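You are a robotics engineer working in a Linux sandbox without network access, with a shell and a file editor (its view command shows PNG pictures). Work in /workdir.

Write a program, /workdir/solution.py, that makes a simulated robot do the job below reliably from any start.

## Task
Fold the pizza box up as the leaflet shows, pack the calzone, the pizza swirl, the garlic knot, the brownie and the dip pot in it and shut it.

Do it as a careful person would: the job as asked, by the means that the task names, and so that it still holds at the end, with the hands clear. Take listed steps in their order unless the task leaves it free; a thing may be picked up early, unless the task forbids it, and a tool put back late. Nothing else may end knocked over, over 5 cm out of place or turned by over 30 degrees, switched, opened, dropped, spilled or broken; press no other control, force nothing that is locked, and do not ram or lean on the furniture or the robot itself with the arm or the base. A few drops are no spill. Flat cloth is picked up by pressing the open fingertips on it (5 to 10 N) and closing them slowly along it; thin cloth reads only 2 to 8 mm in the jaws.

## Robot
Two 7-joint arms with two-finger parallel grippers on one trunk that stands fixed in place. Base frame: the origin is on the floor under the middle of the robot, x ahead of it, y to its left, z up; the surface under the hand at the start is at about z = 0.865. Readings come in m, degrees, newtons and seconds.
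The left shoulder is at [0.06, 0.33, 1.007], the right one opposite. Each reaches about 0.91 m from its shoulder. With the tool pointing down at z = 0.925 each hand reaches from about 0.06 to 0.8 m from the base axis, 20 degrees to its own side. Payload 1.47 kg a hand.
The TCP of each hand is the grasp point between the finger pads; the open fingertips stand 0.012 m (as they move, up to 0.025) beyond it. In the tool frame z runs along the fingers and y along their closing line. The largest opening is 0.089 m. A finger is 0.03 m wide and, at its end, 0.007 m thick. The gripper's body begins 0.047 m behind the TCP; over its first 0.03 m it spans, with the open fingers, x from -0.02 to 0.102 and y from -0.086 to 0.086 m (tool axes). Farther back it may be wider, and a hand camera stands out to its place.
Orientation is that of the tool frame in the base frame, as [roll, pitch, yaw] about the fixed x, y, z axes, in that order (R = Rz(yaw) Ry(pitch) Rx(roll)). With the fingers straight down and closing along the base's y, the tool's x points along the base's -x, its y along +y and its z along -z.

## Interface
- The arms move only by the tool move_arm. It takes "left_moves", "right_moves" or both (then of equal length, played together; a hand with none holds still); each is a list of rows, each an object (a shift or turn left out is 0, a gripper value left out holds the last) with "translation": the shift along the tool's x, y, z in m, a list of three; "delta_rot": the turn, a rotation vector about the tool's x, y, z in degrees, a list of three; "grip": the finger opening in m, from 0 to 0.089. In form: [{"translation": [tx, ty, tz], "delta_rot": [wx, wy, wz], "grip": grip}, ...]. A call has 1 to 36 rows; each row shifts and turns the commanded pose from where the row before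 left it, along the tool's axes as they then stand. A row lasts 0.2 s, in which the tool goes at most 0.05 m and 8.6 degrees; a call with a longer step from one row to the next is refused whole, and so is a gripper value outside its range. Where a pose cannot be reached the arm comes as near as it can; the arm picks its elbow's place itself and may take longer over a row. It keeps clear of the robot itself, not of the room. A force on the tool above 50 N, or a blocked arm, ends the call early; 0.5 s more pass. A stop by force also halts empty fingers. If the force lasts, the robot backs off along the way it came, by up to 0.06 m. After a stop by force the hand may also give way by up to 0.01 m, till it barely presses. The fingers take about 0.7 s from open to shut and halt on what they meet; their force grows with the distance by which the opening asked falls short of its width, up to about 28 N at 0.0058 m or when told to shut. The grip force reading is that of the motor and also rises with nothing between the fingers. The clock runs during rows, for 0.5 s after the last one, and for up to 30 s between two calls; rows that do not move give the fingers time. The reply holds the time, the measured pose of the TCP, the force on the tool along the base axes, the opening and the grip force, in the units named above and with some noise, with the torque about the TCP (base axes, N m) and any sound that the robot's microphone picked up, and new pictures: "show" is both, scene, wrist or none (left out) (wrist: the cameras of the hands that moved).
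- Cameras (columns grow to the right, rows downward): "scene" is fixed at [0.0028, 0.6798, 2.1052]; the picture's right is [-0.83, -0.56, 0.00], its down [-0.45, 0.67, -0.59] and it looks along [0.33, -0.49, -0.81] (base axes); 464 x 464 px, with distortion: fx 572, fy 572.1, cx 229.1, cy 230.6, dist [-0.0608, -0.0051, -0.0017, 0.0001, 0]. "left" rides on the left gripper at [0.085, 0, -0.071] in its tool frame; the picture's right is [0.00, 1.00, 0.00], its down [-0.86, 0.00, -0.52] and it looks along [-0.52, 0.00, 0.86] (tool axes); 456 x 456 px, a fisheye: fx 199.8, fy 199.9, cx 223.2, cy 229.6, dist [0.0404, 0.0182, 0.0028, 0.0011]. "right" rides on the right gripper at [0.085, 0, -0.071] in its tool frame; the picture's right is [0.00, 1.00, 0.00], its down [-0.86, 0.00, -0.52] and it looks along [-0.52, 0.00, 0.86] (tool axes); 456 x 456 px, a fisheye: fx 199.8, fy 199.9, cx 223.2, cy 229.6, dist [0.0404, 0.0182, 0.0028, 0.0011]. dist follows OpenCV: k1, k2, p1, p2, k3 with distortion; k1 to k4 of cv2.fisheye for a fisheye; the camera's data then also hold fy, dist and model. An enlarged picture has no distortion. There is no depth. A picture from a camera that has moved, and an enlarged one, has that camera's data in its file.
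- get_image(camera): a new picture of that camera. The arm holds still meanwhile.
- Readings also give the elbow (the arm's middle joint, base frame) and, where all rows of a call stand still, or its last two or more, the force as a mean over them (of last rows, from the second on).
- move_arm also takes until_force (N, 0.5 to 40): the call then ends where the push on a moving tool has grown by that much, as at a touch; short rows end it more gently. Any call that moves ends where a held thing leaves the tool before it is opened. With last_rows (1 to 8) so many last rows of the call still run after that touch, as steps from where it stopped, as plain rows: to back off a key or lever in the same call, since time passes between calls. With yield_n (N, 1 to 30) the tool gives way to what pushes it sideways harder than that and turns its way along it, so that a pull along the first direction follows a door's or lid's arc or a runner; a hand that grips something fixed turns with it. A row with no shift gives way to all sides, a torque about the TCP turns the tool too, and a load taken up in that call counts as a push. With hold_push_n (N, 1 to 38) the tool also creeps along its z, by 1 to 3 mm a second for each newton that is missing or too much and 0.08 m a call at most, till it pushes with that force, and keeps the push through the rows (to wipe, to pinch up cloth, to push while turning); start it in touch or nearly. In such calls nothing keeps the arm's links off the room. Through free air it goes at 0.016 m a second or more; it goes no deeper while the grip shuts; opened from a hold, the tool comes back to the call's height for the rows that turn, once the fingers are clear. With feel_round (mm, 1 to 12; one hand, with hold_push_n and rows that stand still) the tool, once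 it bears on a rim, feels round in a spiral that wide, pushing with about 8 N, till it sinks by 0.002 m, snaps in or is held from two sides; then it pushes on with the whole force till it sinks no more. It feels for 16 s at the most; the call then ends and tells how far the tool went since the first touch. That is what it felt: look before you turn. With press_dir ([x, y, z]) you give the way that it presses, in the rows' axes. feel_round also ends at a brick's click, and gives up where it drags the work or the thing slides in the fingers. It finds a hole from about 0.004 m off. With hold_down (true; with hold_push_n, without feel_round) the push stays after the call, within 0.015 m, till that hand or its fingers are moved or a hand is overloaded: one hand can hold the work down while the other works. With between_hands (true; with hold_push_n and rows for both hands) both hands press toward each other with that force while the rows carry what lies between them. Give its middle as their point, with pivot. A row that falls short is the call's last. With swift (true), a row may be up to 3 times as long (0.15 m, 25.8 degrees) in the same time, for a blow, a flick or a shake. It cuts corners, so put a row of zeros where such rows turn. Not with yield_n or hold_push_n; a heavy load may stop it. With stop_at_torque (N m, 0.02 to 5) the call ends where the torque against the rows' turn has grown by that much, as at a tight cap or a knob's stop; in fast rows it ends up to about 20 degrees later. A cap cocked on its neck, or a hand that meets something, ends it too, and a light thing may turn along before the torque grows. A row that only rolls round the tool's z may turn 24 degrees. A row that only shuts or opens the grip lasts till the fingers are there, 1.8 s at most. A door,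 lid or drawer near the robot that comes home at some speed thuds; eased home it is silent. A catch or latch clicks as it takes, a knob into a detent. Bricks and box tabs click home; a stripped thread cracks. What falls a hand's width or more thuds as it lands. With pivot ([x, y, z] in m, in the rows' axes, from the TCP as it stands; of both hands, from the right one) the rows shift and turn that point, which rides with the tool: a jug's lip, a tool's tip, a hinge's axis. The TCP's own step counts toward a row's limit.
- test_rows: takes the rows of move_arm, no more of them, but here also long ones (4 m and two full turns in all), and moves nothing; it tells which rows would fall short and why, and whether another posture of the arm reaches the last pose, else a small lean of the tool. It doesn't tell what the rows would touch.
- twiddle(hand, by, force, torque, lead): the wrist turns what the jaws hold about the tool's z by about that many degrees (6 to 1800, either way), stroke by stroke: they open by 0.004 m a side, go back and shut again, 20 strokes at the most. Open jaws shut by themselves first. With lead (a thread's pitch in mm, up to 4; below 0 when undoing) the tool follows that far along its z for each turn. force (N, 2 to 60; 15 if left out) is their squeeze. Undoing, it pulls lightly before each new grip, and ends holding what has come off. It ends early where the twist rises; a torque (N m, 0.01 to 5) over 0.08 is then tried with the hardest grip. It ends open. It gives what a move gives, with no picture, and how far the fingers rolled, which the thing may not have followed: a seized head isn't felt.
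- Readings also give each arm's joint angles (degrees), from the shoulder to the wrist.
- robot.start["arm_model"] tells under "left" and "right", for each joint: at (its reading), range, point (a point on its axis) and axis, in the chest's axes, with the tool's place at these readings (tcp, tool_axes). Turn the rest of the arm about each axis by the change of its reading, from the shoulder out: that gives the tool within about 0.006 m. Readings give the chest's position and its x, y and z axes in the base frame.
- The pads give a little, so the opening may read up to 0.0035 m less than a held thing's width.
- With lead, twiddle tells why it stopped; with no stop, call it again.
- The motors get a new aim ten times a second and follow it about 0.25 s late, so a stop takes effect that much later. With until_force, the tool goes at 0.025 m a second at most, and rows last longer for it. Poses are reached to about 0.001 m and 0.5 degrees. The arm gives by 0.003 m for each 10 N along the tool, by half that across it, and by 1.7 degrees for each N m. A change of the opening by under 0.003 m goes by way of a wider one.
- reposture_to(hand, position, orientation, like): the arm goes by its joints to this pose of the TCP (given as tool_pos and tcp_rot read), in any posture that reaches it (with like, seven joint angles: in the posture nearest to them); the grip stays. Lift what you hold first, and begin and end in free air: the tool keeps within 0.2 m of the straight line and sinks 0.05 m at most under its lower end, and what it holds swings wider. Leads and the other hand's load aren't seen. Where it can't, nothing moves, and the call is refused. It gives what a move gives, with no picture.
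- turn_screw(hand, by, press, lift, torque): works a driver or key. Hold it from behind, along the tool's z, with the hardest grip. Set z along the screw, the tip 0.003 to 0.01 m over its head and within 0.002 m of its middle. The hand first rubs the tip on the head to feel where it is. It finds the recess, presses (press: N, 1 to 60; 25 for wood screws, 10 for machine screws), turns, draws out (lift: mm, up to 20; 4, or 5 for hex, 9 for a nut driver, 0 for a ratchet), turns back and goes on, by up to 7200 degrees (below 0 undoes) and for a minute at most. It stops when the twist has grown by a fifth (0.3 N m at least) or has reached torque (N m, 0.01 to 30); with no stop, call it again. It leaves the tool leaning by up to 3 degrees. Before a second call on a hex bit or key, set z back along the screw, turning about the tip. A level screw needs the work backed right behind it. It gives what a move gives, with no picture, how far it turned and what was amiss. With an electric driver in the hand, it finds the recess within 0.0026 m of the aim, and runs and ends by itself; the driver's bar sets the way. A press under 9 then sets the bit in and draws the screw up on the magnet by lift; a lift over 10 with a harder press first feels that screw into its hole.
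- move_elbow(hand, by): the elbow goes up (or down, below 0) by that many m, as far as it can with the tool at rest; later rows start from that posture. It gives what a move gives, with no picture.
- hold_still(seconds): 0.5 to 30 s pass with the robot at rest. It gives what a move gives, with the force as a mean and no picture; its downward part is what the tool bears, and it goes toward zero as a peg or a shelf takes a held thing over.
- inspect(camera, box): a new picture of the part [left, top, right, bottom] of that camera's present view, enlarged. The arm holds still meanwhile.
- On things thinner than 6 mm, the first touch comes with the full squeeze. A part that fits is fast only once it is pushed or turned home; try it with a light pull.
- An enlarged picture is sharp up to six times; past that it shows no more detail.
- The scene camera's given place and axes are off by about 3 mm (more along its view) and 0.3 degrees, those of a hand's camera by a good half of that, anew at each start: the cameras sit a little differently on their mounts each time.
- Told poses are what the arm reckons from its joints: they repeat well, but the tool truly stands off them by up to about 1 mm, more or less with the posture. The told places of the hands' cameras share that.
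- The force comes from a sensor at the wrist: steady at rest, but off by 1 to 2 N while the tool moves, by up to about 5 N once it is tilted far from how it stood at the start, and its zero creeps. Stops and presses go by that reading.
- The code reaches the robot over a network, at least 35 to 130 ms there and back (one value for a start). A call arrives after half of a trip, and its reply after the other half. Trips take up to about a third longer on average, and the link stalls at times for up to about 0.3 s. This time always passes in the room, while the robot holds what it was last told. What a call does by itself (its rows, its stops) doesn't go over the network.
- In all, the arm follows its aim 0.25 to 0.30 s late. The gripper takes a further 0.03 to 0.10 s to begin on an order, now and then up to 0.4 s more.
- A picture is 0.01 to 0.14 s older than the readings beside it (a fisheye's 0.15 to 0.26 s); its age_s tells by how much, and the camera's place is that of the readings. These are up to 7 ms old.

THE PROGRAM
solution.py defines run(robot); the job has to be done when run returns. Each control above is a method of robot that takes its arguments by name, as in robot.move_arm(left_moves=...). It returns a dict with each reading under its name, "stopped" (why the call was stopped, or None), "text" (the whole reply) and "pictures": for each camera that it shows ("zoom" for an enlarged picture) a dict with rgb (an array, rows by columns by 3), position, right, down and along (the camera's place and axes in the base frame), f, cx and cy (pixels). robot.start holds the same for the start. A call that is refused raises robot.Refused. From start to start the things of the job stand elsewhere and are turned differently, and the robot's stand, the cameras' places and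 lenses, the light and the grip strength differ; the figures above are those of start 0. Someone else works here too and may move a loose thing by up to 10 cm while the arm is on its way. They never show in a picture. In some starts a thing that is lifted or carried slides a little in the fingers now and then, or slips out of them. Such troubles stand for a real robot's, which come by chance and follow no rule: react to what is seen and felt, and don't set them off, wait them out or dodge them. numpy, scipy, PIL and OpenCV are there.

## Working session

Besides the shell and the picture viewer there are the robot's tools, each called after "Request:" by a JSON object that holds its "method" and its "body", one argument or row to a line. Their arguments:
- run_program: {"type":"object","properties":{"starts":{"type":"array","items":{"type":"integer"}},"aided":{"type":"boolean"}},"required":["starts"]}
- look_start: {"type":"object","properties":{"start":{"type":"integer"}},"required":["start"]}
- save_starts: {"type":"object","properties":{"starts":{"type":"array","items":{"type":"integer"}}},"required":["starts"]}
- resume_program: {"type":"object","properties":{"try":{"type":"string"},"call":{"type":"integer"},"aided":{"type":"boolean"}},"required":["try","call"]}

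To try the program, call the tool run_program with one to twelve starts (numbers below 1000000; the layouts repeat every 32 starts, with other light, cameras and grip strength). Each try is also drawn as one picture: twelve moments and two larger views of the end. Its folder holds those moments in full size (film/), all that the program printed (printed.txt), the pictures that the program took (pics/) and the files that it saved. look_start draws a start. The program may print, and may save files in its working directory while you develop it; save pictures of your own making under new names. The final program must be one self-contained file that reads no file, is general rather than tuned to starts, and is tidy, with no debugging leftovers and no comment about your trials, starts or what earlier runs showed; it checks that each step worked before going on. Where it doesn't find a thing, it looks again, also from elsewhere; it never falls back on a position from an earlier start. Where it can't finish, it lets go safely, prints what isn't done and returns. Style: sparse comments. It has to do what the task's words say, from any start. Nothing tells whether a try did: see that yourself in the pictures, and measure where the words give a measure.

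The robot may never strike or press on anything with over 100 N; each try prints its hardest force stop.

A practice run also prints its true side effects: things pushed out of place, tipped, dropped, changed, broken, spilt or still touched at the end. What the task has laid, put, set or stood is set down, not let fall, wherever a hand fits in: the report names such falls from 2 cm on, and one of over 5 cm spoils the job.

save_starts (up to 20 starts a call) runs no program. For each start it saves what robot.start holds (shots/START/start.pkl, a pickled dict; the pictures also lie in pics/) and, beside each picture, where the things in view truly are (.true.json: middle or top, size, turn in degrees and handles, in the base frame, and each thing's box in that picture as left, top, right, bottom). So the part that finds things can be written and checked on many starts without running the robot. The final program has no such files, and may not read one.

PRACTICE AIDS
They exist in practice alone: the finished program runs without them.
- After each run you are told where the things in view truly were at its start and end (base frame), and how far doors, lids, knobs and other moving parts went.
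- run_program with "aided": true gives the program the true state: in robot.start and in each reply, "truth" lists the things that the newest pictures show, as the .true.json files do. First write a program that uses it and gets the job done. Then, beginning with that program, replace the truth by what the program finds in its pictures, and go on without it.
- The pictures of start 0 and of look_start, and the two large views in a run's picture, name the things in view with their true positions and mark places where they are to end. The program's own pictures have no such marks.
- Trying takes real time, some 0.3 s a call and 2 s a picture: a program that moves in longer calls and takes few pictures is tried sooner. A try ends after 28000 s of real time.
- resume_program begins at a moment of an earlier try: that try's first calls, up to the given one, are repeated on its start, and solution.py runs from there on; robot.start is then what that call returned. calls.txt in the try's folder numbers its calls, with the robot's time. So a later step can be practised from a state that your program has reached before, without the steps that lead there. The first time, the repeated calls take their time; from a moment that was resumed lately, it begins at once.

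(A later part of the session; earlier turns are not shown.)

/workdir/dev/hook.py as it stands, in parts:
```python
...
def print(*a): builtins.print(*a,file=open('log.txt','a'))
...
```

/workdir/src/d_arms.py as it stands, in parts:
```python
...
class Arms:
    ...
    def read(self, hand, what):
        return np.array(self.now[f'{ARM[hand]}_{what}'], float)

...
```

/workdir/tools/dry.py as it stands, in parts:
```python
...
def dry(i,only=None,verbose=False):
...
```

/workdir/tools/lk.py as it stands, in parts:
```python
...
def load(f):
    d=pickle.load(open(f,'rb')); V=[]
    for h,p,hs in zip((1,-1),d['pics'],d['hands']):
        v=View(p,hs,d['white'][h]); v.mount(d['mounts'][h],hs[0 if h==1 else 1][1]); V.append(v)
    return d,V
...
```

```bash
cd /workdir && cat src/c_vision.py src/c_wfood.py; tail -12 src/a_base.py; cat tools/dry.py
```

```text
# ---------------------------------------------------------------- pictures

class View:
    """A picture, its camera, and the hands that may stand in the way."""

    def __init__(self, picture, hands=(), white=None):
        self.cam, self.hands, self.blurs = picture, hands, {}
        self.mount(np.zeros(6), np.eye(3))
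        self.rgb = np.asarray(picture['rgb'], np.float32)
        r, g, b = np.log(self.rgb + 8).transpose(2, 0, 1)
        self.tones = np.dstack([(r + g + b) / 3, 3 * (r - b), 3 * (g - (r + b) / 2)])
        # The gripper's white body, low in a hand camera's picture, shows the colour cast.
        self.white = np.median(self.tones[375:430, 170:280], (0, 1)) if white is None else white
        self.tones -= self.white

    def mount(self, error, tool):
        """Correct the told place of the camera by a shift and a turn, both in the tool's axes."""
        turn = Rotation.from_rotvec(tool @ np.radians(error[3:])).as_matrix()
        self.eye = vec(*self.cam['position']) * 1000 + tool @ error[:3]
        self.axes = np.array([self.cam[k] for k in ('right', 'down', 'along')], float) @ turn.T

    def project(self, points):
        c = self.cam
        x, y, z = np.moveaxis((points - self.eye) @ self.axes.T, -1, 0)
        if c.get('model') == 'fisheye':
            r = np.hypot(x, y) + 1e-9
            t = np.arctan2(r, z)
            scale = t * np.polyval([*c['dist'][::-1], 1], t * t) / r
        else:
            scale = 1 / np.maximum(z, 1e-3)
        return np.stack([c['f'] * x * scale + c['cx'], c.get('fy', c['f']) * y * scale + c['cy']], -1) - .5

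    def pixels_per_mm(self, point):
        return self.cam['f'] / np.linalg.norm(point - self.eye)

    def sees(self, points):
        uv, (h, w) = self.project(points), self.rgb.shape[:2]
        free = (uv > 3).all(-1) & (uv < (w - 4, h - 4)).all(-1)
        if self.cam.get('model') == 'fisheye':
            free &= np.linalg.norm(uv - (self.cam['cx'], self.cam['cy']), axis=-1) < .49 * w
        for tcp, R, gap in self.hands:
            a, b = (self.eye - tcp) @ R, (points - tcp) @ R
            for low, high in hand_boxes(gap):
                if not ((a > low) & (a < high)).all():
                    t0, t1 = (low - a) / (b - a + 1e-9), (high - a) / (b - a + 1e-9)
                    enter, leave = np.minimum(t0, t1).max(-1), np.maximum(t0, t1).min(-1)
                    free &= ~((enter < leave) & (leave > 0) & (enter < 1))
        return free

    def sample(self, image, uv):
        flat = uv.reshape(-1, 2).astype(np.float32)
        grid = np.resize(flat, (-(-len(flat) // 1024), 1024, 2))
        got = cv2.remap(image, grid, None, cv2.INTER_LINEAR, borderMode=cv2.BORDER_REPLICATE)
        return got.reshape(grid.shape[0] * 1024, -1)[:len(flat)].reshape(*uv.shape[:-1], -1)

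    def blurred(self, sigma):
        key = round(sigma, 1)
        if key not in self.blurs:
            self.blurs[key] = cv2.GaussianBlur(self.tones, (0, 0), key)
        return self.blurs[key]

    def match(self, pieces, reach):
        """How much pieces (..., n, 3) look like edges of card, from the tones reach mm to either side."""
        px = max(.7, reach * self.pixels_per_mm(pieces.reshape(-1, 3).mean(0)))
        uv, image = self.project(pieces), self.blurred(.6 * px)
        side = unit(uv[..., -1:, :] - uv[..., :1, :])[..., ::-1] * (px, -px)
        a, b = self.sample(image, uv + side).mean(-2), self.sample(image, uv - side).mean(-2)
        step = ((a - b) ** 2).sum(-1)
        return step / (step + .1 ** 2) * np.maximum(card_like(a), card_like(b))

    def plan(self, z, x0, x1, y0, y1, step):
        """The tones of a level plane on a grid (rows along x), with the grid and what of it is seen."""
        gx, gy = np.meshgrid(np.arange(x0, x1, step), np.arange(y0, y1, step), indexing='ij')
        grid = np.dstack([gx, gy, np.full_like(gx, z)])
        return self.sample(self.tones, self.project(grid)), grid, self.sees(grid)


def hand_boxes(gap):
    """A hand's rough shape, as boxes in its tool frame."""
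    inner, tip = gap / 2, fingertip(gap)
    boxes = [((-22, -56, -140), (35, 56, -47)), ((-58, -48, -330), (48, 48, -85)), ((70, -22, -110), (115, 22, -74))]
    for s in (1, -1):
        for y0, y1, z0, z1 in ((inner - 1, inner + 15, tip - 45, tip + 2), (inner, max(54, inner + 32), -50, tip - 42)):
            boxes.append(((-17, min(s * y0, s * y1), z0), (17, max(s * y0, s * y1), z1)))
    return np.array(boxes, float)


def fingertip(gap):
    """How far the fingertips stand beyond the TCP."""
    return np.sqrt(55 ** 2 - (gap / 2 - 9) ** 2) - 30


def card_like(tones):
    return np.exp(-((tones[..., 1] - .14) / .3) ** 2) * np.clip(2 * tones[..., 0] + 2.6, 0, 1)


def pose_scores(views, angles, pose, trials, reach):
    total, count = np.zeros(len(trials)), 0
    for view in views:
        pieces, _ = visible_edges(angles, to_local(pose, view.eye))
        pieces = pieces[view.sees(to_world(pose, pieces[:, 2]))]
        if reach > 3:
            pieces = pieces[:, ::4]
        for i in range(0, len(trials) * bool(len(pieces)), 2000):
            x, y, yaw = trials[i:i + 2000].T[..., None, None]
            px, py, pz = np.moveaxis(pieces, -1, 0)
            moved = np.stack([x + px * cos(yaw) - py * sin(yaw), y + px * sin(yaw) + py * cos(yaw),
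                              TABLE + pz + 0 * x], -1)
            total[i:i + 2000] += view.match(moved, reach).sum(1)
        count += len(pieces)
    return total / max(count, 1)


def fit_pose(views, angles, pose, span=12, turn=4):
    """The pose within span and turn of the given one whose edges match best, and how well they do."""
    step = min(span / 4, 8)
    while True:
        shifts, turns = np.arange(-span, span + .01, step), np.arange(-turn, turn + .01, min(step / 3, turn))
        trials = pose + np.stack(np.meshgrid(shifts, shifts, turns), -1).reshape(-1, 3)
        scores = pose_scores(views, angles, pose, trials, max(step, 1))
        pose = trials[scores.argmax()]
        if step < .5:
            return pose, scores.max()
        span, turn, step = 1.5 * step, step / 2, step / 2


def fit_hinge(views, angles, pose, name, low, high):
    """The angle at which the edges of a panel, and of those that it carries, match best."""
    names = [name, *CARRIES.get(name, ())]

    def score(angle):
        found = []
        for view in views:
            pieces = to_world(pose, visible_edges({**angles, name: angle}, to_local(pose, view.eye), names)[0])
            pieces = pieces[view.sees(pieces[:, 2])]
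            if len(pieces):
                found += list(view.match(pieces, 1))
        return sum(found) / (len(found) + 3)

    best = max(np.arange(low, high + 1, 2.), key=score)
    return max(best + np.arange(-1.5, 2, .5), key=score)


def edge_marks(view, pose):
    """Where the flat blank's upper outline really runs in a picture: points, their pixels, and the normals there."""
    pieces, out = visible_edges({}, to_local(pose, view.eye))
    keep = (pieces[:, 2, 2] > 2) & view.sees(to_world(pose, pieces[:, 2]))
    keep &= ~covered(fold({}), vec(0, 0, 900), pieces[:, 2] * (1, 1, 0) + 6 * out)
    pieces, out = pieces[keep], out[keep]
    uv = view.project(to_world(pose, pieces))
    normal = unit(uv[:, -1] - uv[:, 0])[:, ::-1] * (1, -1)
    normal *= np.sign(((view.project(to_world(pose, pieces[:, 2] + out)) - uv[:, 2]) * normal).sum(1))[:, None]
    shifts = np.arange(-3.5, 3.6, .1)
    profile = view.sample(view.blurred(.7), uv[:, None] + shifts[:, None, None] * normal[:, None, None])[..., 0].mean(2)
    drop = profile[:, :-14] - profile[:, 14:]
    clear = drop.max(1) > .04
    return pieces[clear, 2], (uv[:, 2] + shifts[7 + drop.argmax(1), None] * normal)[clear], normal[clear]


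def calibrate(shots):
    """Each hand camera's mounting error, from pictures (hand, view, tool axes, rough pose) of the blank at rest."""
    marks = [edge_marks(view, pose) for _, view, _, pose in shots]
    spread = np.tile([1.6, 1.6, 2.2, .17, .17, .17], 2)

    def misses(x):
        errors, out = {LEFT: x[3:9], RIGHT: x[9:]}, [x[3:] / spread]
        for (hand, view, tool, _), (points, uv, normal) in zip(shots, marks):
            view.mount(errors[hand], tool)
            out.append(((view.project(to_world(x[:3], points)) - uv) * normal).sum(1))
        return np.concatenate(out)

    x = least_squares(misses, np.r_[shots[-1][3], np.zeros(12)], loss='soft_l1', f_scale=.6, x_scale='jac').x
    return x[:3], {LEFT: x[3:9], RIGHT: x[9:]}


def find_lane(views, pose):
    """The table's front and right edges, and points (x, y) of the other things on it."""
    step, window = 2, (pose[0] - 330, pose[0] + 260, pose[1] - 400, pose[1] + 480)
    warm, weight = 0, 0
    for view in views:
        tones, grid, seen = view.plan(TABLE, *window, step)
        share = seen / np.linalg.norm(grid - view.eye, axis=-1) ** 6
        warm, weight = warm + tones[..., 1] * share, weight + share
    warm = cv2.GaussianBlur((warm / (weight + 1e-30)).astype(np.float32), (0, 0), 1.2)
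    wood = cv2.morphologyEx((warm > .29).astype(np.uint8), cv2.MORPH_OPEN, np.ones((5, 5)))
    count, labels, stats, _ = cv2.connectedComponentsWithStats(wood)
    table = np.isin(labels, 1 + np.flatnonzero(stats[1:, cv2.CC_STAT_AREA] * step ** 2 > 3000))
    rows, columns = np.flatnonzero(table.sum(1) * step > 120), np.flatnonzero(table.sum(0) * step > 80)
    if not len(rows) or not len(columns):
        return None
    front, right = grid[rows[0], 0, 0], grid[0, columns[0], 1]
    things = table & (warm > .75) & (grid[..., 0] < front + 480)
    return front, right, grid[cv2.morphologyEx(things.astype(np.uint8), cv2.MORPH_OPEN, np.ones((4, 4))) > 0][:, :2]

# ---------------------------------------------------------------- the food

Food = namedtuple('Food', 'length width height shape tone spread squeeze')
FOODS = {
    'calzone': Food(70, 41, 15, 2.6, (-.3, 1.72, .15, .02), (.6, .62, .2, .09), 7),
    'pizza swirl': Food(48, 48, 16, 2, (-.42, 1.8, -.06, .1), (.55, .6, .19, .12), 7),
    'garlic knot': Food(43, 43, 14, 2, (-.22, 1.36, .21, .02), (.5, .34, .15, .09), 7),
    'brownie': Food(42, 42, 19, 8, (-.76, .2, -.26, .02), (.38, .52, .12, .2), 7),
    'dip pot': Food(47, 47, 22, 2, (-.45, 0, 1, .1), (.7, .55, .6, .5), 4),
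}
Sighting = namedtuple('Sighting', 'point yaw match')


def beyond_outline(food, yaw, dx, dy):
    """About how far points lie outside a food's outline, and past which of its four sides."""
    u, v = (dx * cos(yaw) + dy * sin(yaw)) / food.length, (dy * cos(yaw) - dx * sin(yaw)) / food.width
    out = ((np.abs(u) ** food.shape + np.abs(v) ** food.shape) ** (1 / food.shape) - .5) * food.width
    return out, 2 * (u > v) + (u > -v)


def outline_score(like, food, yaw, step):
    """How well each place fits a food: alike inside its outline, and less so past each side."""
    ticks = np.arange(-int(44 / step), int(44 / step) + 1) * step
    out, sides = beyond_outline(food, yaw, ticks[:, None], ticks)
    slope = -out * np.exp(-(out / 3.5) ** 2)
    score = cv2.filter2D(like, -1, (out < -2) / (out < -2).sum())
    for side in range(4):
        inner, outer = np.maximum(slope, 0) * (sides == side), np.maximum(-slope, 0) * (sides == side)
        drop = np.maximum(cv2.filter2D(like, -1, inner / inner.sum() - outer / outer.sum()), 0)
        score *= (drop / (drop + .15)) ** .25
    return score


def fit_outline(like, grid, food, middle, yaws):
    """The middle and yaw, near a rough middle, that part the food best from what is round it."""
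    near = np.linalg.norm(grid - middle, axis=-1) < food.length / 2 + 22
    like, (dx, dy, _) = like[near], (grid[near] - middle).T

    def contrast(x, y, yaw):
        out = beyond_outline(food, yaw, dx - x, dy - y)[0]
        inside = np.clip(.5 - out / 3, 0, 1)
        ring = np.clip(.5 - (out - 8) / 3, 0, 1) - inside
        return like @ (inside / inside.sum() - ring / ring.sum())

    best = max(((0, 0, yaw) for yaw in yaws), key=lambda p: contrast(*p))
    for size in (2, 2, 1, 1, .5):
        steps = np.stack(np.meshgrid(*[(0, -size, size)] * 3), -1).reshape(-1, 3) * (1, 1, 3)
        best = max(best + steps, key=lambda p: contrast(*p))
    return middle + (*best[:2], 0), best[2]


def find_food(view, window, support, step=1.5):
    """name: sighting, for each food that shows in the window (x0, x1, y0, y1) if it lies at that height."""
    tones, grid, seen = view.plan(TABLE + support + 17, *window, step)
    tones = cv2.GaussianBlur(tones, (0, 0), 1 / step)
    green = cv2.GaussianBlur(tones[..., 2], (0, 0), 2.5 / step)
    speckle = np.sqrt(cv2.GaussianBlur((tones[..., 2] - green) ** 2, (0, 0), 3 / step))
    features = np.dstack([tones[..., :2], green, speckle])
    fits = {}
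    for name, food in FOODS.items():
        like = seen / (1 + (((features - food.tone) / food.spread) ** 2).sum(-1) ** 2)
        yaws = range(0, 180 if food.length > food.width else 90 if food.shape > 2 else 1, 15)
        fits[name] = np.max([outline_score(like.astype(np.float32), food, yaw, step) for yaw in yaws], 0), like, yaws
    found, free = {}, seen.copy()
    while fits:
        name = max(fits, key=lambda n: (fits[n][0] * free).max())
        score, like, yaws = fits.pop(name)
        best = np.unravel_index((score * free).argmax(), free.shape)
        if (score * free)[best] < .36:
            break
        middle, yaw = fit_outline(like, grid, FOODS[name], grid[best], yaws)
        found[name] = Sighting(at_height(view.eye, middle, support + FOODS[name].height), yaw, score[best])
        free &= np.linalg.norm(grid - middle, axis=-1) > 36
    return found


def at_height(eye, point, z):
    """Where the line of sight through a point is z above the table."""
    return eye + (point - eye) * (TABLE + z - eye[2]) / (point[2] - eye[2])


def crossing(eye_a, point_a, eye_b, point_b):
    """The point of the first line of sight that is nearest to the second, and how far the two miss each other."""
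    a, b = np.linalg.lstsq(np.c_[point_a - eye_a, eye_b - point_b], eye_b - eye_a, rcond=None)[0]
    on_a, on_b = eye_a + a * (point_a - eye_a), eye_b + b * (point_b - eye_b)
    return on_a, np.linalg.norm(on_a - on_b)

def rot(axis, angle):
    return Rotation.from_rotvec(unit(axis) * np.radians(angle)).as_matrix()


def to_world(pose, points):
    """Points of a frame that lies on the table at pose (x, y, yaw), in the base frame."""
    return np.asarray(points, float) @ rot(Z, pose[2]).T + vec(pose[0], pose[1], TABLE)


def to_local(pose, points):
    return (np.asarray(points, float) - vec(pose[0], pose[1], TABLE)) @ rot(Z, pose[2])

"kinematic dry run: reach and clearances"
import sys,glob,pickle,numpy as np
for f in sorted(glob.glob('/workdir/src/[a-y]_*.py')): exec(compile(open(f).read().replace('- idle) > 5','- idle) > -1'),f,'exec'))
np.set_printoptions(precision=0,suppress=True,linewidth=200)
def skeleton(h,tcp,R):
    S=shoulder(h); z=R[:,2]; F=tcp-247*z; f=unit(F-S)
    for _ in range(4):
        W=F-76*unit(f-(f@z)*z); d=min(np.linalg.norm(W-S),648); a=unit(W-S); up=unit(Z-(Z@a)*a)
        ca=np.clip((297.7**2+d*d-351.2**2)/(2*297.7*d),-1,1); al=np.degrees(np.arccos(ca))
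        E=S+297.7*(cos(al)*a+sin(al)*up); P2=S+293*(cos(al+10.2)*a+sin(al+10.2)*up)
        w=W-E; be=np.degrees(np.arctan2(w@up,w@a))-12.7; f=cos(be)*a+sin(be)*up
    pts=np.array([S,P2,E,W-300*f,W,F,tcp-70*z])
    return np.concatenate([np.linspace(p,q,12) for p,q in zip(pts,pts[1:])]),np.linalg.norm(W-S),np.degrees(np.arccos(np.clip(f@z,-1,1))),min(E[1]-71*abs(np.cross(a,up)[1])-40,(W-300*f)[1]-58,W[1]-75)
def shell(gap):
    o=[]
    for lo,hi in hand_boxes(gap):
        lo=np.maximum(lo,(-999,-999,-150)); o.append(np.stack(np.meshgrid(*[np.linspace(a,b,4) for a,b in zip(lo,hi)]),-1).reshape(-1,3))
    return np.concatenate(o)
class Fake:
    Refused=ValueError
    def __init__(s,start):
        s.start=start; s.t=0; s.rec=[]; s.n=0
        s.p={h:[vec(*start[ARM[h]+'_tool_pos'])*1000,Rotation.from_euler('xyz',start[ARM[h]+'_tcp_rot'],degrees=True).as_matrix(),88.] for h in ARM}
    def reply(s,stopped=None):
        r=dict(stopped=stopped,text='heard: click' if stopped else '',time_s=s.t)
        for h,(p,R,g) in s.p.items():
            r.update({ARM[h]+'_tool_pos':p/1000,ARM[h]+'_tcp_rot':Rotation.from_matrix(R).as_euler('xyz',degrees=True),ARM[h]+'_finger_gap':max(g,3)/1000,ARM[h]+'_force':[0,0,0 if s.n%2 else 1.2],ARM[h]+'_finger_force':3.})
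        return r
    def hold_still(s,seconds): s.t+=seconds; return s.reply()
    def move_arm(s,until_force=None,**k):
        M={h:k[ARM[h]+'_moves'] for h in ARM if ARM[h]+'_moves' in k}; s.n+=1; s.t+=.65
        for i in range(len(list(M.values())[0])):
            for h,m in M.items():
                p,R,g=s.p[h]; t=vec(*m[i].get('translation',(0,0,0)))*1000; w=vec(*m[i].get('delta_rot',(0,0,0)))
                assert np.linalg.norm(t)<=50 and (np.linalg.norm(w)<=8.6 or (np.linalg.norm(w[:2])<1e-6 and abs(w[2])<=24)),(t,w)
                s.p[h]=[p+R@t,R@Rotation.from_rotvec(np.radians(w)).as_matrix(),m[i].get('grip',g/1000)*1000]
            s.t+=.2; s.rec.append((s.n,{h:list(v) for h,v in s.p.items()}))
        return s.reply(None)
def judge(rec,job):
    best={}
    def low(k,v,info):
        if k not in best or v<best[k][0]: best[k]=(v,info)
    for n,P in rec[::2]:
        K={h:skeleton(h,*P[h][:2]) for h in ARM}; where=lambda h:to_local(job.arms.frame,P[h][0])
        info=(n,where(LEFT),where(RIGHT))
        d=np.linalg.norm(K[1][0][:,None]-K[-1][0],axis=2); low('arm',d.min(),(*info,divmod(d.argmin(),72)[0]//12,d.argmin()%72//12))
        H={h:shell(P[h][2])@P[h][1].T+P[h][0] for h in ARM}
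        for h in ARM:
            q=(H[h]-P[-h][0])@P[-h][1]; B=hand_boxes(P[-h][2])
            low('hand',np.linalg.norm(np.maximum(np.maximum(B[:,None,0]-q,q-B[:,None,1]),0),axis=2).min(),info)
            low('handarm',np.linalg.norm(H[h][:,None]-K[-h][0][:60],axis=2).min()-48,info)
            low('near',K[h][1],info); low('far',-K[h][1],(h,*info)); low('j6',K[h][2],(h,*info))
            low('lean',-np.degrees(np.arccos(min(1,-P[h][1][2,2]))),(h,*info))
            low('leaflet',job.front_edge+595-(H[h][:,0]-.32*(H[h][:,2]-TABLE)).max(),info)
            low('low',H[h][:192,2].min()-TABLE,info)
            y=attitude_of(P[h][1],h)[0]; low('yaw',min(y+30,320-y) if h==LEFT else min(10-y,y+330),(h,*info))
        low('wall',min(K[-1][3],H[-1][:,1].min())-job.right_edge+170,info)
    return best
LIM=dict(arm=118,hand=8,handarm=15,near=215,far=-636,j6=8,leaflet=10,wall=22,low=25,yaw=8)
def dry(i,only=None,verbose=False):
    tp,f,r,l=pickle.load(open('/workdir/dev/layouts.pkl','rb'))[i]
    fake=Fake(pickle.load(open(f'/workdir/shots/{i}/start.pkl','rb'))); job=Job(fake)
    job.arms.frame=tp.copy(); job.front_edge,job.right_edge,job.lane_end=f,r,l; job.arms.elbow_room=max(115,-185-r)
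    def look(*h,x=20,height=165,**k): job.stand_back(x,height)
    job.look=look; job.likeliest=lambda *o:o[0]
    import json; T={}
    for c in ('scene','left'): T.update({t['name']:t for t in json.load(open(f'/workdir/shots/{i}/pics/000_{c}.true.json'))['things']})
    class V: pass
    def spy(hand,middle,support=12,span=150):
        F={n:Sighting(vec(*T[n]['centre'][:2],0)*1000+Z*(TABLE+12+FOODS[n].height),T[n]['yaw']%180,1) for n in FOODS}
        job.food.update(F); v=V(); tcp,R=job.arms.tool(hand); v.eye=tcp+R@vec(85,0,-71); job.used=hand; return v,F
    job.spy=spy; job.glance=lambda h:None
    out=[]
    for k,(name,step) in enumerate([('survey',job.look)]+job.steps()):
        fake.rec=[]; t=fake.t; step()
        if only and k-1 not in only or not fake.rec: continue
        b=judge(fake.rec,job); bad={q:v for q,v in b.items() if q in LIM and v[0]<LIM[q]}
        if verbose: print(i,k-1,name,f't{fake.t-t:.0f}',' '.join(f'{q}{v[0]:.0f}' for q,v in b.items()))
        if verbose:
            for q,v in bad.items(): print('      ',q,round(v[0]),*v[1])
        out+=[f'{k-1}:{q}{v[0]:.0f}' for q,v in bad.items() if not(q=='low' and name.startswith('pack'))]+([ARM[job.used][0].upper()+f'{-b["lean"][0]:.0f}'] if name.startswith('pack') else [])
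    print(i,job.arms.frame,f't{fake.t:.0f} n{fake.n}',*out)
if __name__=='__main__':
    only=eval(sys.argv[2]) if len(sys.argv)>2 else None
    L=eval(sys.argv[1])
    if len(L)<3:
        for i in L: dry(i,only,True)
    else:
        import multiprocessing as mp
        with mp.Pool() as p: p.starmap(dry,[(i,only) for i in L])
```

```bash
cd /workdir && python3 - <<'E'
import re
s=open('tools/dry.py').read()
s=s.replace("job.front_edge,job.right_edge,job.lane_end=f,r,l;","job.front_edge,job.right_edge=f,r; job.things=pickle.load(open('/workdir/dev/things.pkl','rb'))[i]; job.arms.unwind=lambda h:None;")
s=s.replace(".replace('- idle) > 5','- idle) > -1')",".replace('- idle) > 5','- idle) > -1').replace('if z < 3:','if z < 30:')")
open('tools/dry.py','w').write(s)
import pickle
t=pickle.load(open('dev/things.pkl','rb')); print(type(t),len(t),type(t[0]),getattr(t[0],'shape',None))
E
nproc; time python3 tools/dry.py 'list(range(32))' 2>&1 | tail -40
```

```text
<class 'dict'> 32 <class 'numpy.ndarray'> (9434, 2)
2
4 [ 435. -175.    0.] t517 n191 L4 L5 L0 L0 L0
5 [467. -98.   0.] t530 n196 4:wall13 11:wall21 L4 L0 L0 L0 L0
6 [ 435. -175.    0.] t520 n193 L4 R0 L0 L0 L0
7 [ 435. -153.    0.] t540 n198 L4 R0 L0 L0 L0
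12 [ 495. -251.    0.] t535 n199 11:j63 R8 R0 R0 R0 R0
13 [ 435. -175.    0.] t517 n193 L4 R0 L0 L0 L0
14 [ 435. -175.    0.] t518 n193 L4 R0 L0 L0 L0
15 [ 435. -178.    0.] t517 n193 L4 R0 L0 L0 L0
16 [ 435. -185.    0.] t516 n193 L4 R0 L0 L0 L0
17 [ 435. -150.    0.] t518 n193 L4 R0 L0 L0 L0
18 [ 435. -175.    0.] t542 n198 L4 R0 L0 L0 L0
19 [ 435. -149.    0.] t517 n193 L4 R0 L0 L0 L0
24 [ 435. -150.    0.] t520 n193 L4 R0 L0 L0 L0
25 [ 435. -148.    0.] t518 n193 L4 R0 L0 L0 L0
26 [ 435. -175.    0.] t536 n198 L4 R0 L0 L0 L0
27 [ 446. -207.    0.] t543 n199 L4 R0 L0 L0 R0
0 [ 435. -145.    0.] t518 n191 L4 L2 L0 L0 L0
1 [ 435. -149.    0.] t519 n193 L4 R0 L0 L0 L0
2 [ 435. -175.    0.] t534 n198 L4 R0 L0 L0 L0
3 [ 435. -175.    0.] t516 n193 L4 R0 L0 L0 L0
8 [ 435. -147.    0.] t536 n196 L4 L3 L0 L0 L0
9 [ 480. -104.    0.] t540 n198 4:wall20 L4 R0 L0 L0 L0
10 [ 435. -175.    0.] t540 n198 L4 R0 L0 L0 L0
11 [ 435. -183.    0.] t515 n193 L4 R0 L0 L0 L0
20 [ 435. -175.    0.] t538 n198 0:near205 L4 R0 L0 L0 L0
21 [ 446. -175.    0.] t539 n198 L4 R0 L0 L0 L0
22 [ 435. -175.    0.] t535 n198 L4 R0 L0 L0 L0
23 [ 493. -215.    0.] t537 n198 11:j66 L8 R3 R0 L1 L7
28 [ 435. -227.    0.] t521 n195 11:j66 R4 R0 R0 L0 R0
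29 [ 435. -175.    0.] t519 n193 L4 R0 L0 L0 L0
30 [ 540. -175.    0.] t537 n198 L9 R2 R0 L0 L11
31 [480. -99.   0.] t536 n196 4:wall17 L4 L2 L0 L0 L0
real	0m43.753s
user	1m24.695s
sys	0m2.095s
```

```bash
cd /workdir && ls runs | tail -8; python3 - <<'E'
import pickle,glob
for r in ('043_start5','043_start30'):
  for f in sorted(glob.glob(f'runs/{r}/look*.pkl'))[-6:]:
    d=pickle.load(open(f,'rb')); print(f[-18:],{k[:9]:round(v,1) for k,v in d['tangles'].items() if 'wing' in k or 'side' in k or k in('back','flap','lid') or 'back ear' in k})
E
./st 043_start5 17 30 260; cat st log
```

```text
042_start23
042_start30
042_start31
042_start5
043_start12
043_start20
043_start30
043_start5
start5/look086.pkl {'left side': 90.8, 'right sid': 90.2, 'left back': 88.4, 'right bac': 89.4, 'back': -0.0, 'lid': -0.1, 'left wing': 0.0, 'right win': 0.1}
start5/look098.pkl {'left side': 90.8, 'right sid': 90.2, 'left back': 88.4, 'right bac': 89.3, 'back': -0.0, 'lid': 0.0, 'left wing': 0.4, 'right win': 88.4, 'flap': 0.1}
start5/look110.pkl {'left side': 90.8, 'right sid': 90.2, 'left back': 88.4, 'right bac': 89.3, 'back': -0.0, 'lid': 0.0, 'left wing': 86.5, 'right win': 88.4, 'flap': 0.2}
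start5/look117.pkl {'left side': 90.8, 'right sid': 90.0, 'left back': 88.3, 'right bac': 89.3, 'back': 0.0, 'lid': 0.0, 'left wing': 86.5, 'right win': 88.4, 'flap': 0.2}
start5/look131.pkl {'left side': 90.8, 'right sid': 90.0, 'left back': 88.4, 'right bac': 89.2, 'back': 28.6, 'lid': -0.7, 'left wing': 86.3, 'right win': 88.5, 'flap': 49.9}
start5/look238.pkl {'left side': 89.1, 'right sid': 90.0, 'left back': 88.6, 'right bac': 89.5, 'back': 42.3, 'lid': 19.3, 'left wing': 78.3, 'right win': 88.4, 'flap': 59.3}
tart30/look073.pkl {'left side': 91.2, 'right sid': 91.9, 'left back': 86.7, 'right bac': 87.7, 'back': -0.1, 'lid': -0.0, 'left wing': 0.1, 'right win': 0.0}
tart30/look086.pkl {'left side': 90.7, 'right sid': 90.2, 'left back': 86.7, 'right bac': 87.7, 'back': -0.0, 'lid': -0.0, 'left wing': 0.1, 'right win': 0.0}
tart30/look098.pkl {'left side': 90.7, 'right sid': 90.2, 'left back': 86.6, 'right bac': 87.7, 'back': -0.1, 'lid': 0.1, 'left wing': 0.4, 'right win': 88.6, 'flap': 0.2}
tart30/look110.pkl {'left side': 90.6, 'right sid': 90.2, 'left back': 86.6, 'right bac': 87.6, 'back': -0.2, 'lid': 0.1, 'left wing': 87.2, 'right win': 88.5, 'flap': 0.3}
tart30/look117.pkl {'left side': 90.6, 'right sid': 90.2, 'left back': 86.6, 'right bac': 87.6, 'back': -0.1, 'lid': 0.1, 'left wing': 87.2, 'right win': 88.5, 'flap': 0.3}
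tart30/look131.pkl {'left side': 90.6, 'right sid': 90.2, 'left back': 86.8, 'right bac': 87.7, 'back': 30.3, 'lid': -0.7, 'left wing': 87.2, 'right win': 88.7, 'flap': 49.5}
== 17 shut the lid
#222 t522 L(-87,62,80)a(90,0,25)F(-1,0,0)g22 R(229,-27,197)a(-180,-7,-12)F(0,-1,0)g0 fl50 box(1,-2,0)
#223 t524 L(-87,40,33)a(90,0,25)F(-1,0,2)g10 fl50 box(2,-2,0)
#224 t531 R(105,-31,190)a(-180,0,-12)F(0,-1,0)g0 lid8 fl50 box(2,-2,0)
#225 t535 L(-88,40,33)a(90,0,25)F(-2,0,4)g10 R(105,-30,191)a(-180,0,-12)F(1,-1,0)g0 lid8 fl50 box(1,-2,0)
#226 t536 R(175,-30,172)a(-180,0,-12)F(1,-1,0)g0 lid4 fl50 box(2,-2,0)
#227 t542 L(-106,-1,28)a(0,-25,0)F(0,0,0)g70 lid4 fl50 box(2,-2,0)
#228 t547 R(71,-29,89)a(-180,-2,-13)F(10,-1,26)g0 RB99 bw91 lid42 box(0,-2,0)
#229 t552 L(-94,19,53)a(0,-11,20)F(-9,2,-1)g0 RB99 bw91 lid40 box(-1,-2,0)
#230 t555 R(28,-30,54)a(-180,0,-12)F(0,-1,0)g0 bw82 lid26 box(-80,12,-12)
#231 t557 L(-145,19,117)a(0,-10,20)F(-1,0,0)g0 bw82 lid26 fl60 box(-81,12,-12)
#232 t559 R(29,-30,49)a(-180,0,-12)F(1,-1,0)g0 bw81 lid28 fl60 box(-81,12,-12)
#233 t565 L(-145,19,118)a(0,-10,20)F(0,0,0)g0 R(29,-30,49)a(-180,0,-12)F(1,-1,0)g0 bw81 lid28 fl60 box(-81,12,-12)
#234 t568 R(36,-31,112)a(-180,0,-12)F(0,-1,0)g0 bw73 lid28 Lw78 fl60 box(-81,12,-12)
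#235 t576 L(7,106,200)a(248,-1,5)F(0,0,0)g0 R(21,-116,199)a(-270,0,-4)F(0,-1,0)g0 bw42 lid19 Lw78 fl59 box(-81,12,-12)
#236 t577 L(21,114,200)a(270,0,4)F(0,0,0)g0 R(21,-116,199)a(-270,0,-4)F(0,-1,0)g0 bw42 lid19 Lw78 fl59 box(-81,12,-12)
LOOK 238 [391.4 -85.3 -12.2] m0.54 err [ 7.4 -1.3 -0.2] bw78/42 lid102/19
END {'calzone': ('(7,1,14)', 0), 'pizza swirl': ('(56,-35,12)', 0), 'garlic knot': ('(-44,-37,14)', 0), 'brownie': ('(-47,37,13)', 0), 'dip pot': ('(55,37,14)', 0)} {'Ls': 89, 'Rs': 90, 'LF': 90, 'RF': 90, 'LB': 89, 'RB': 90, 'fw': 89, 'wt': 87, 'iw': 92, 'bw'
#!/bin/bash
# ./st run_start step [lines] [width] : log from a step on
grep -v ^STATE /workdir/runs/$1/log.txt | awk "/^== $2 /{p=1} p" | cut -c1-${4:-190} | head -${3:-40}
#!/bin/bash
# ./log run [grep pattern] [width] [tail]
for d in /workdir/runs/${1}*; do echo $d; grep -v '^STATE' $d/log.txt | grep -E "${2:-.}" | cut -c1-${3:-230} | tail -${4:-999}; done
```

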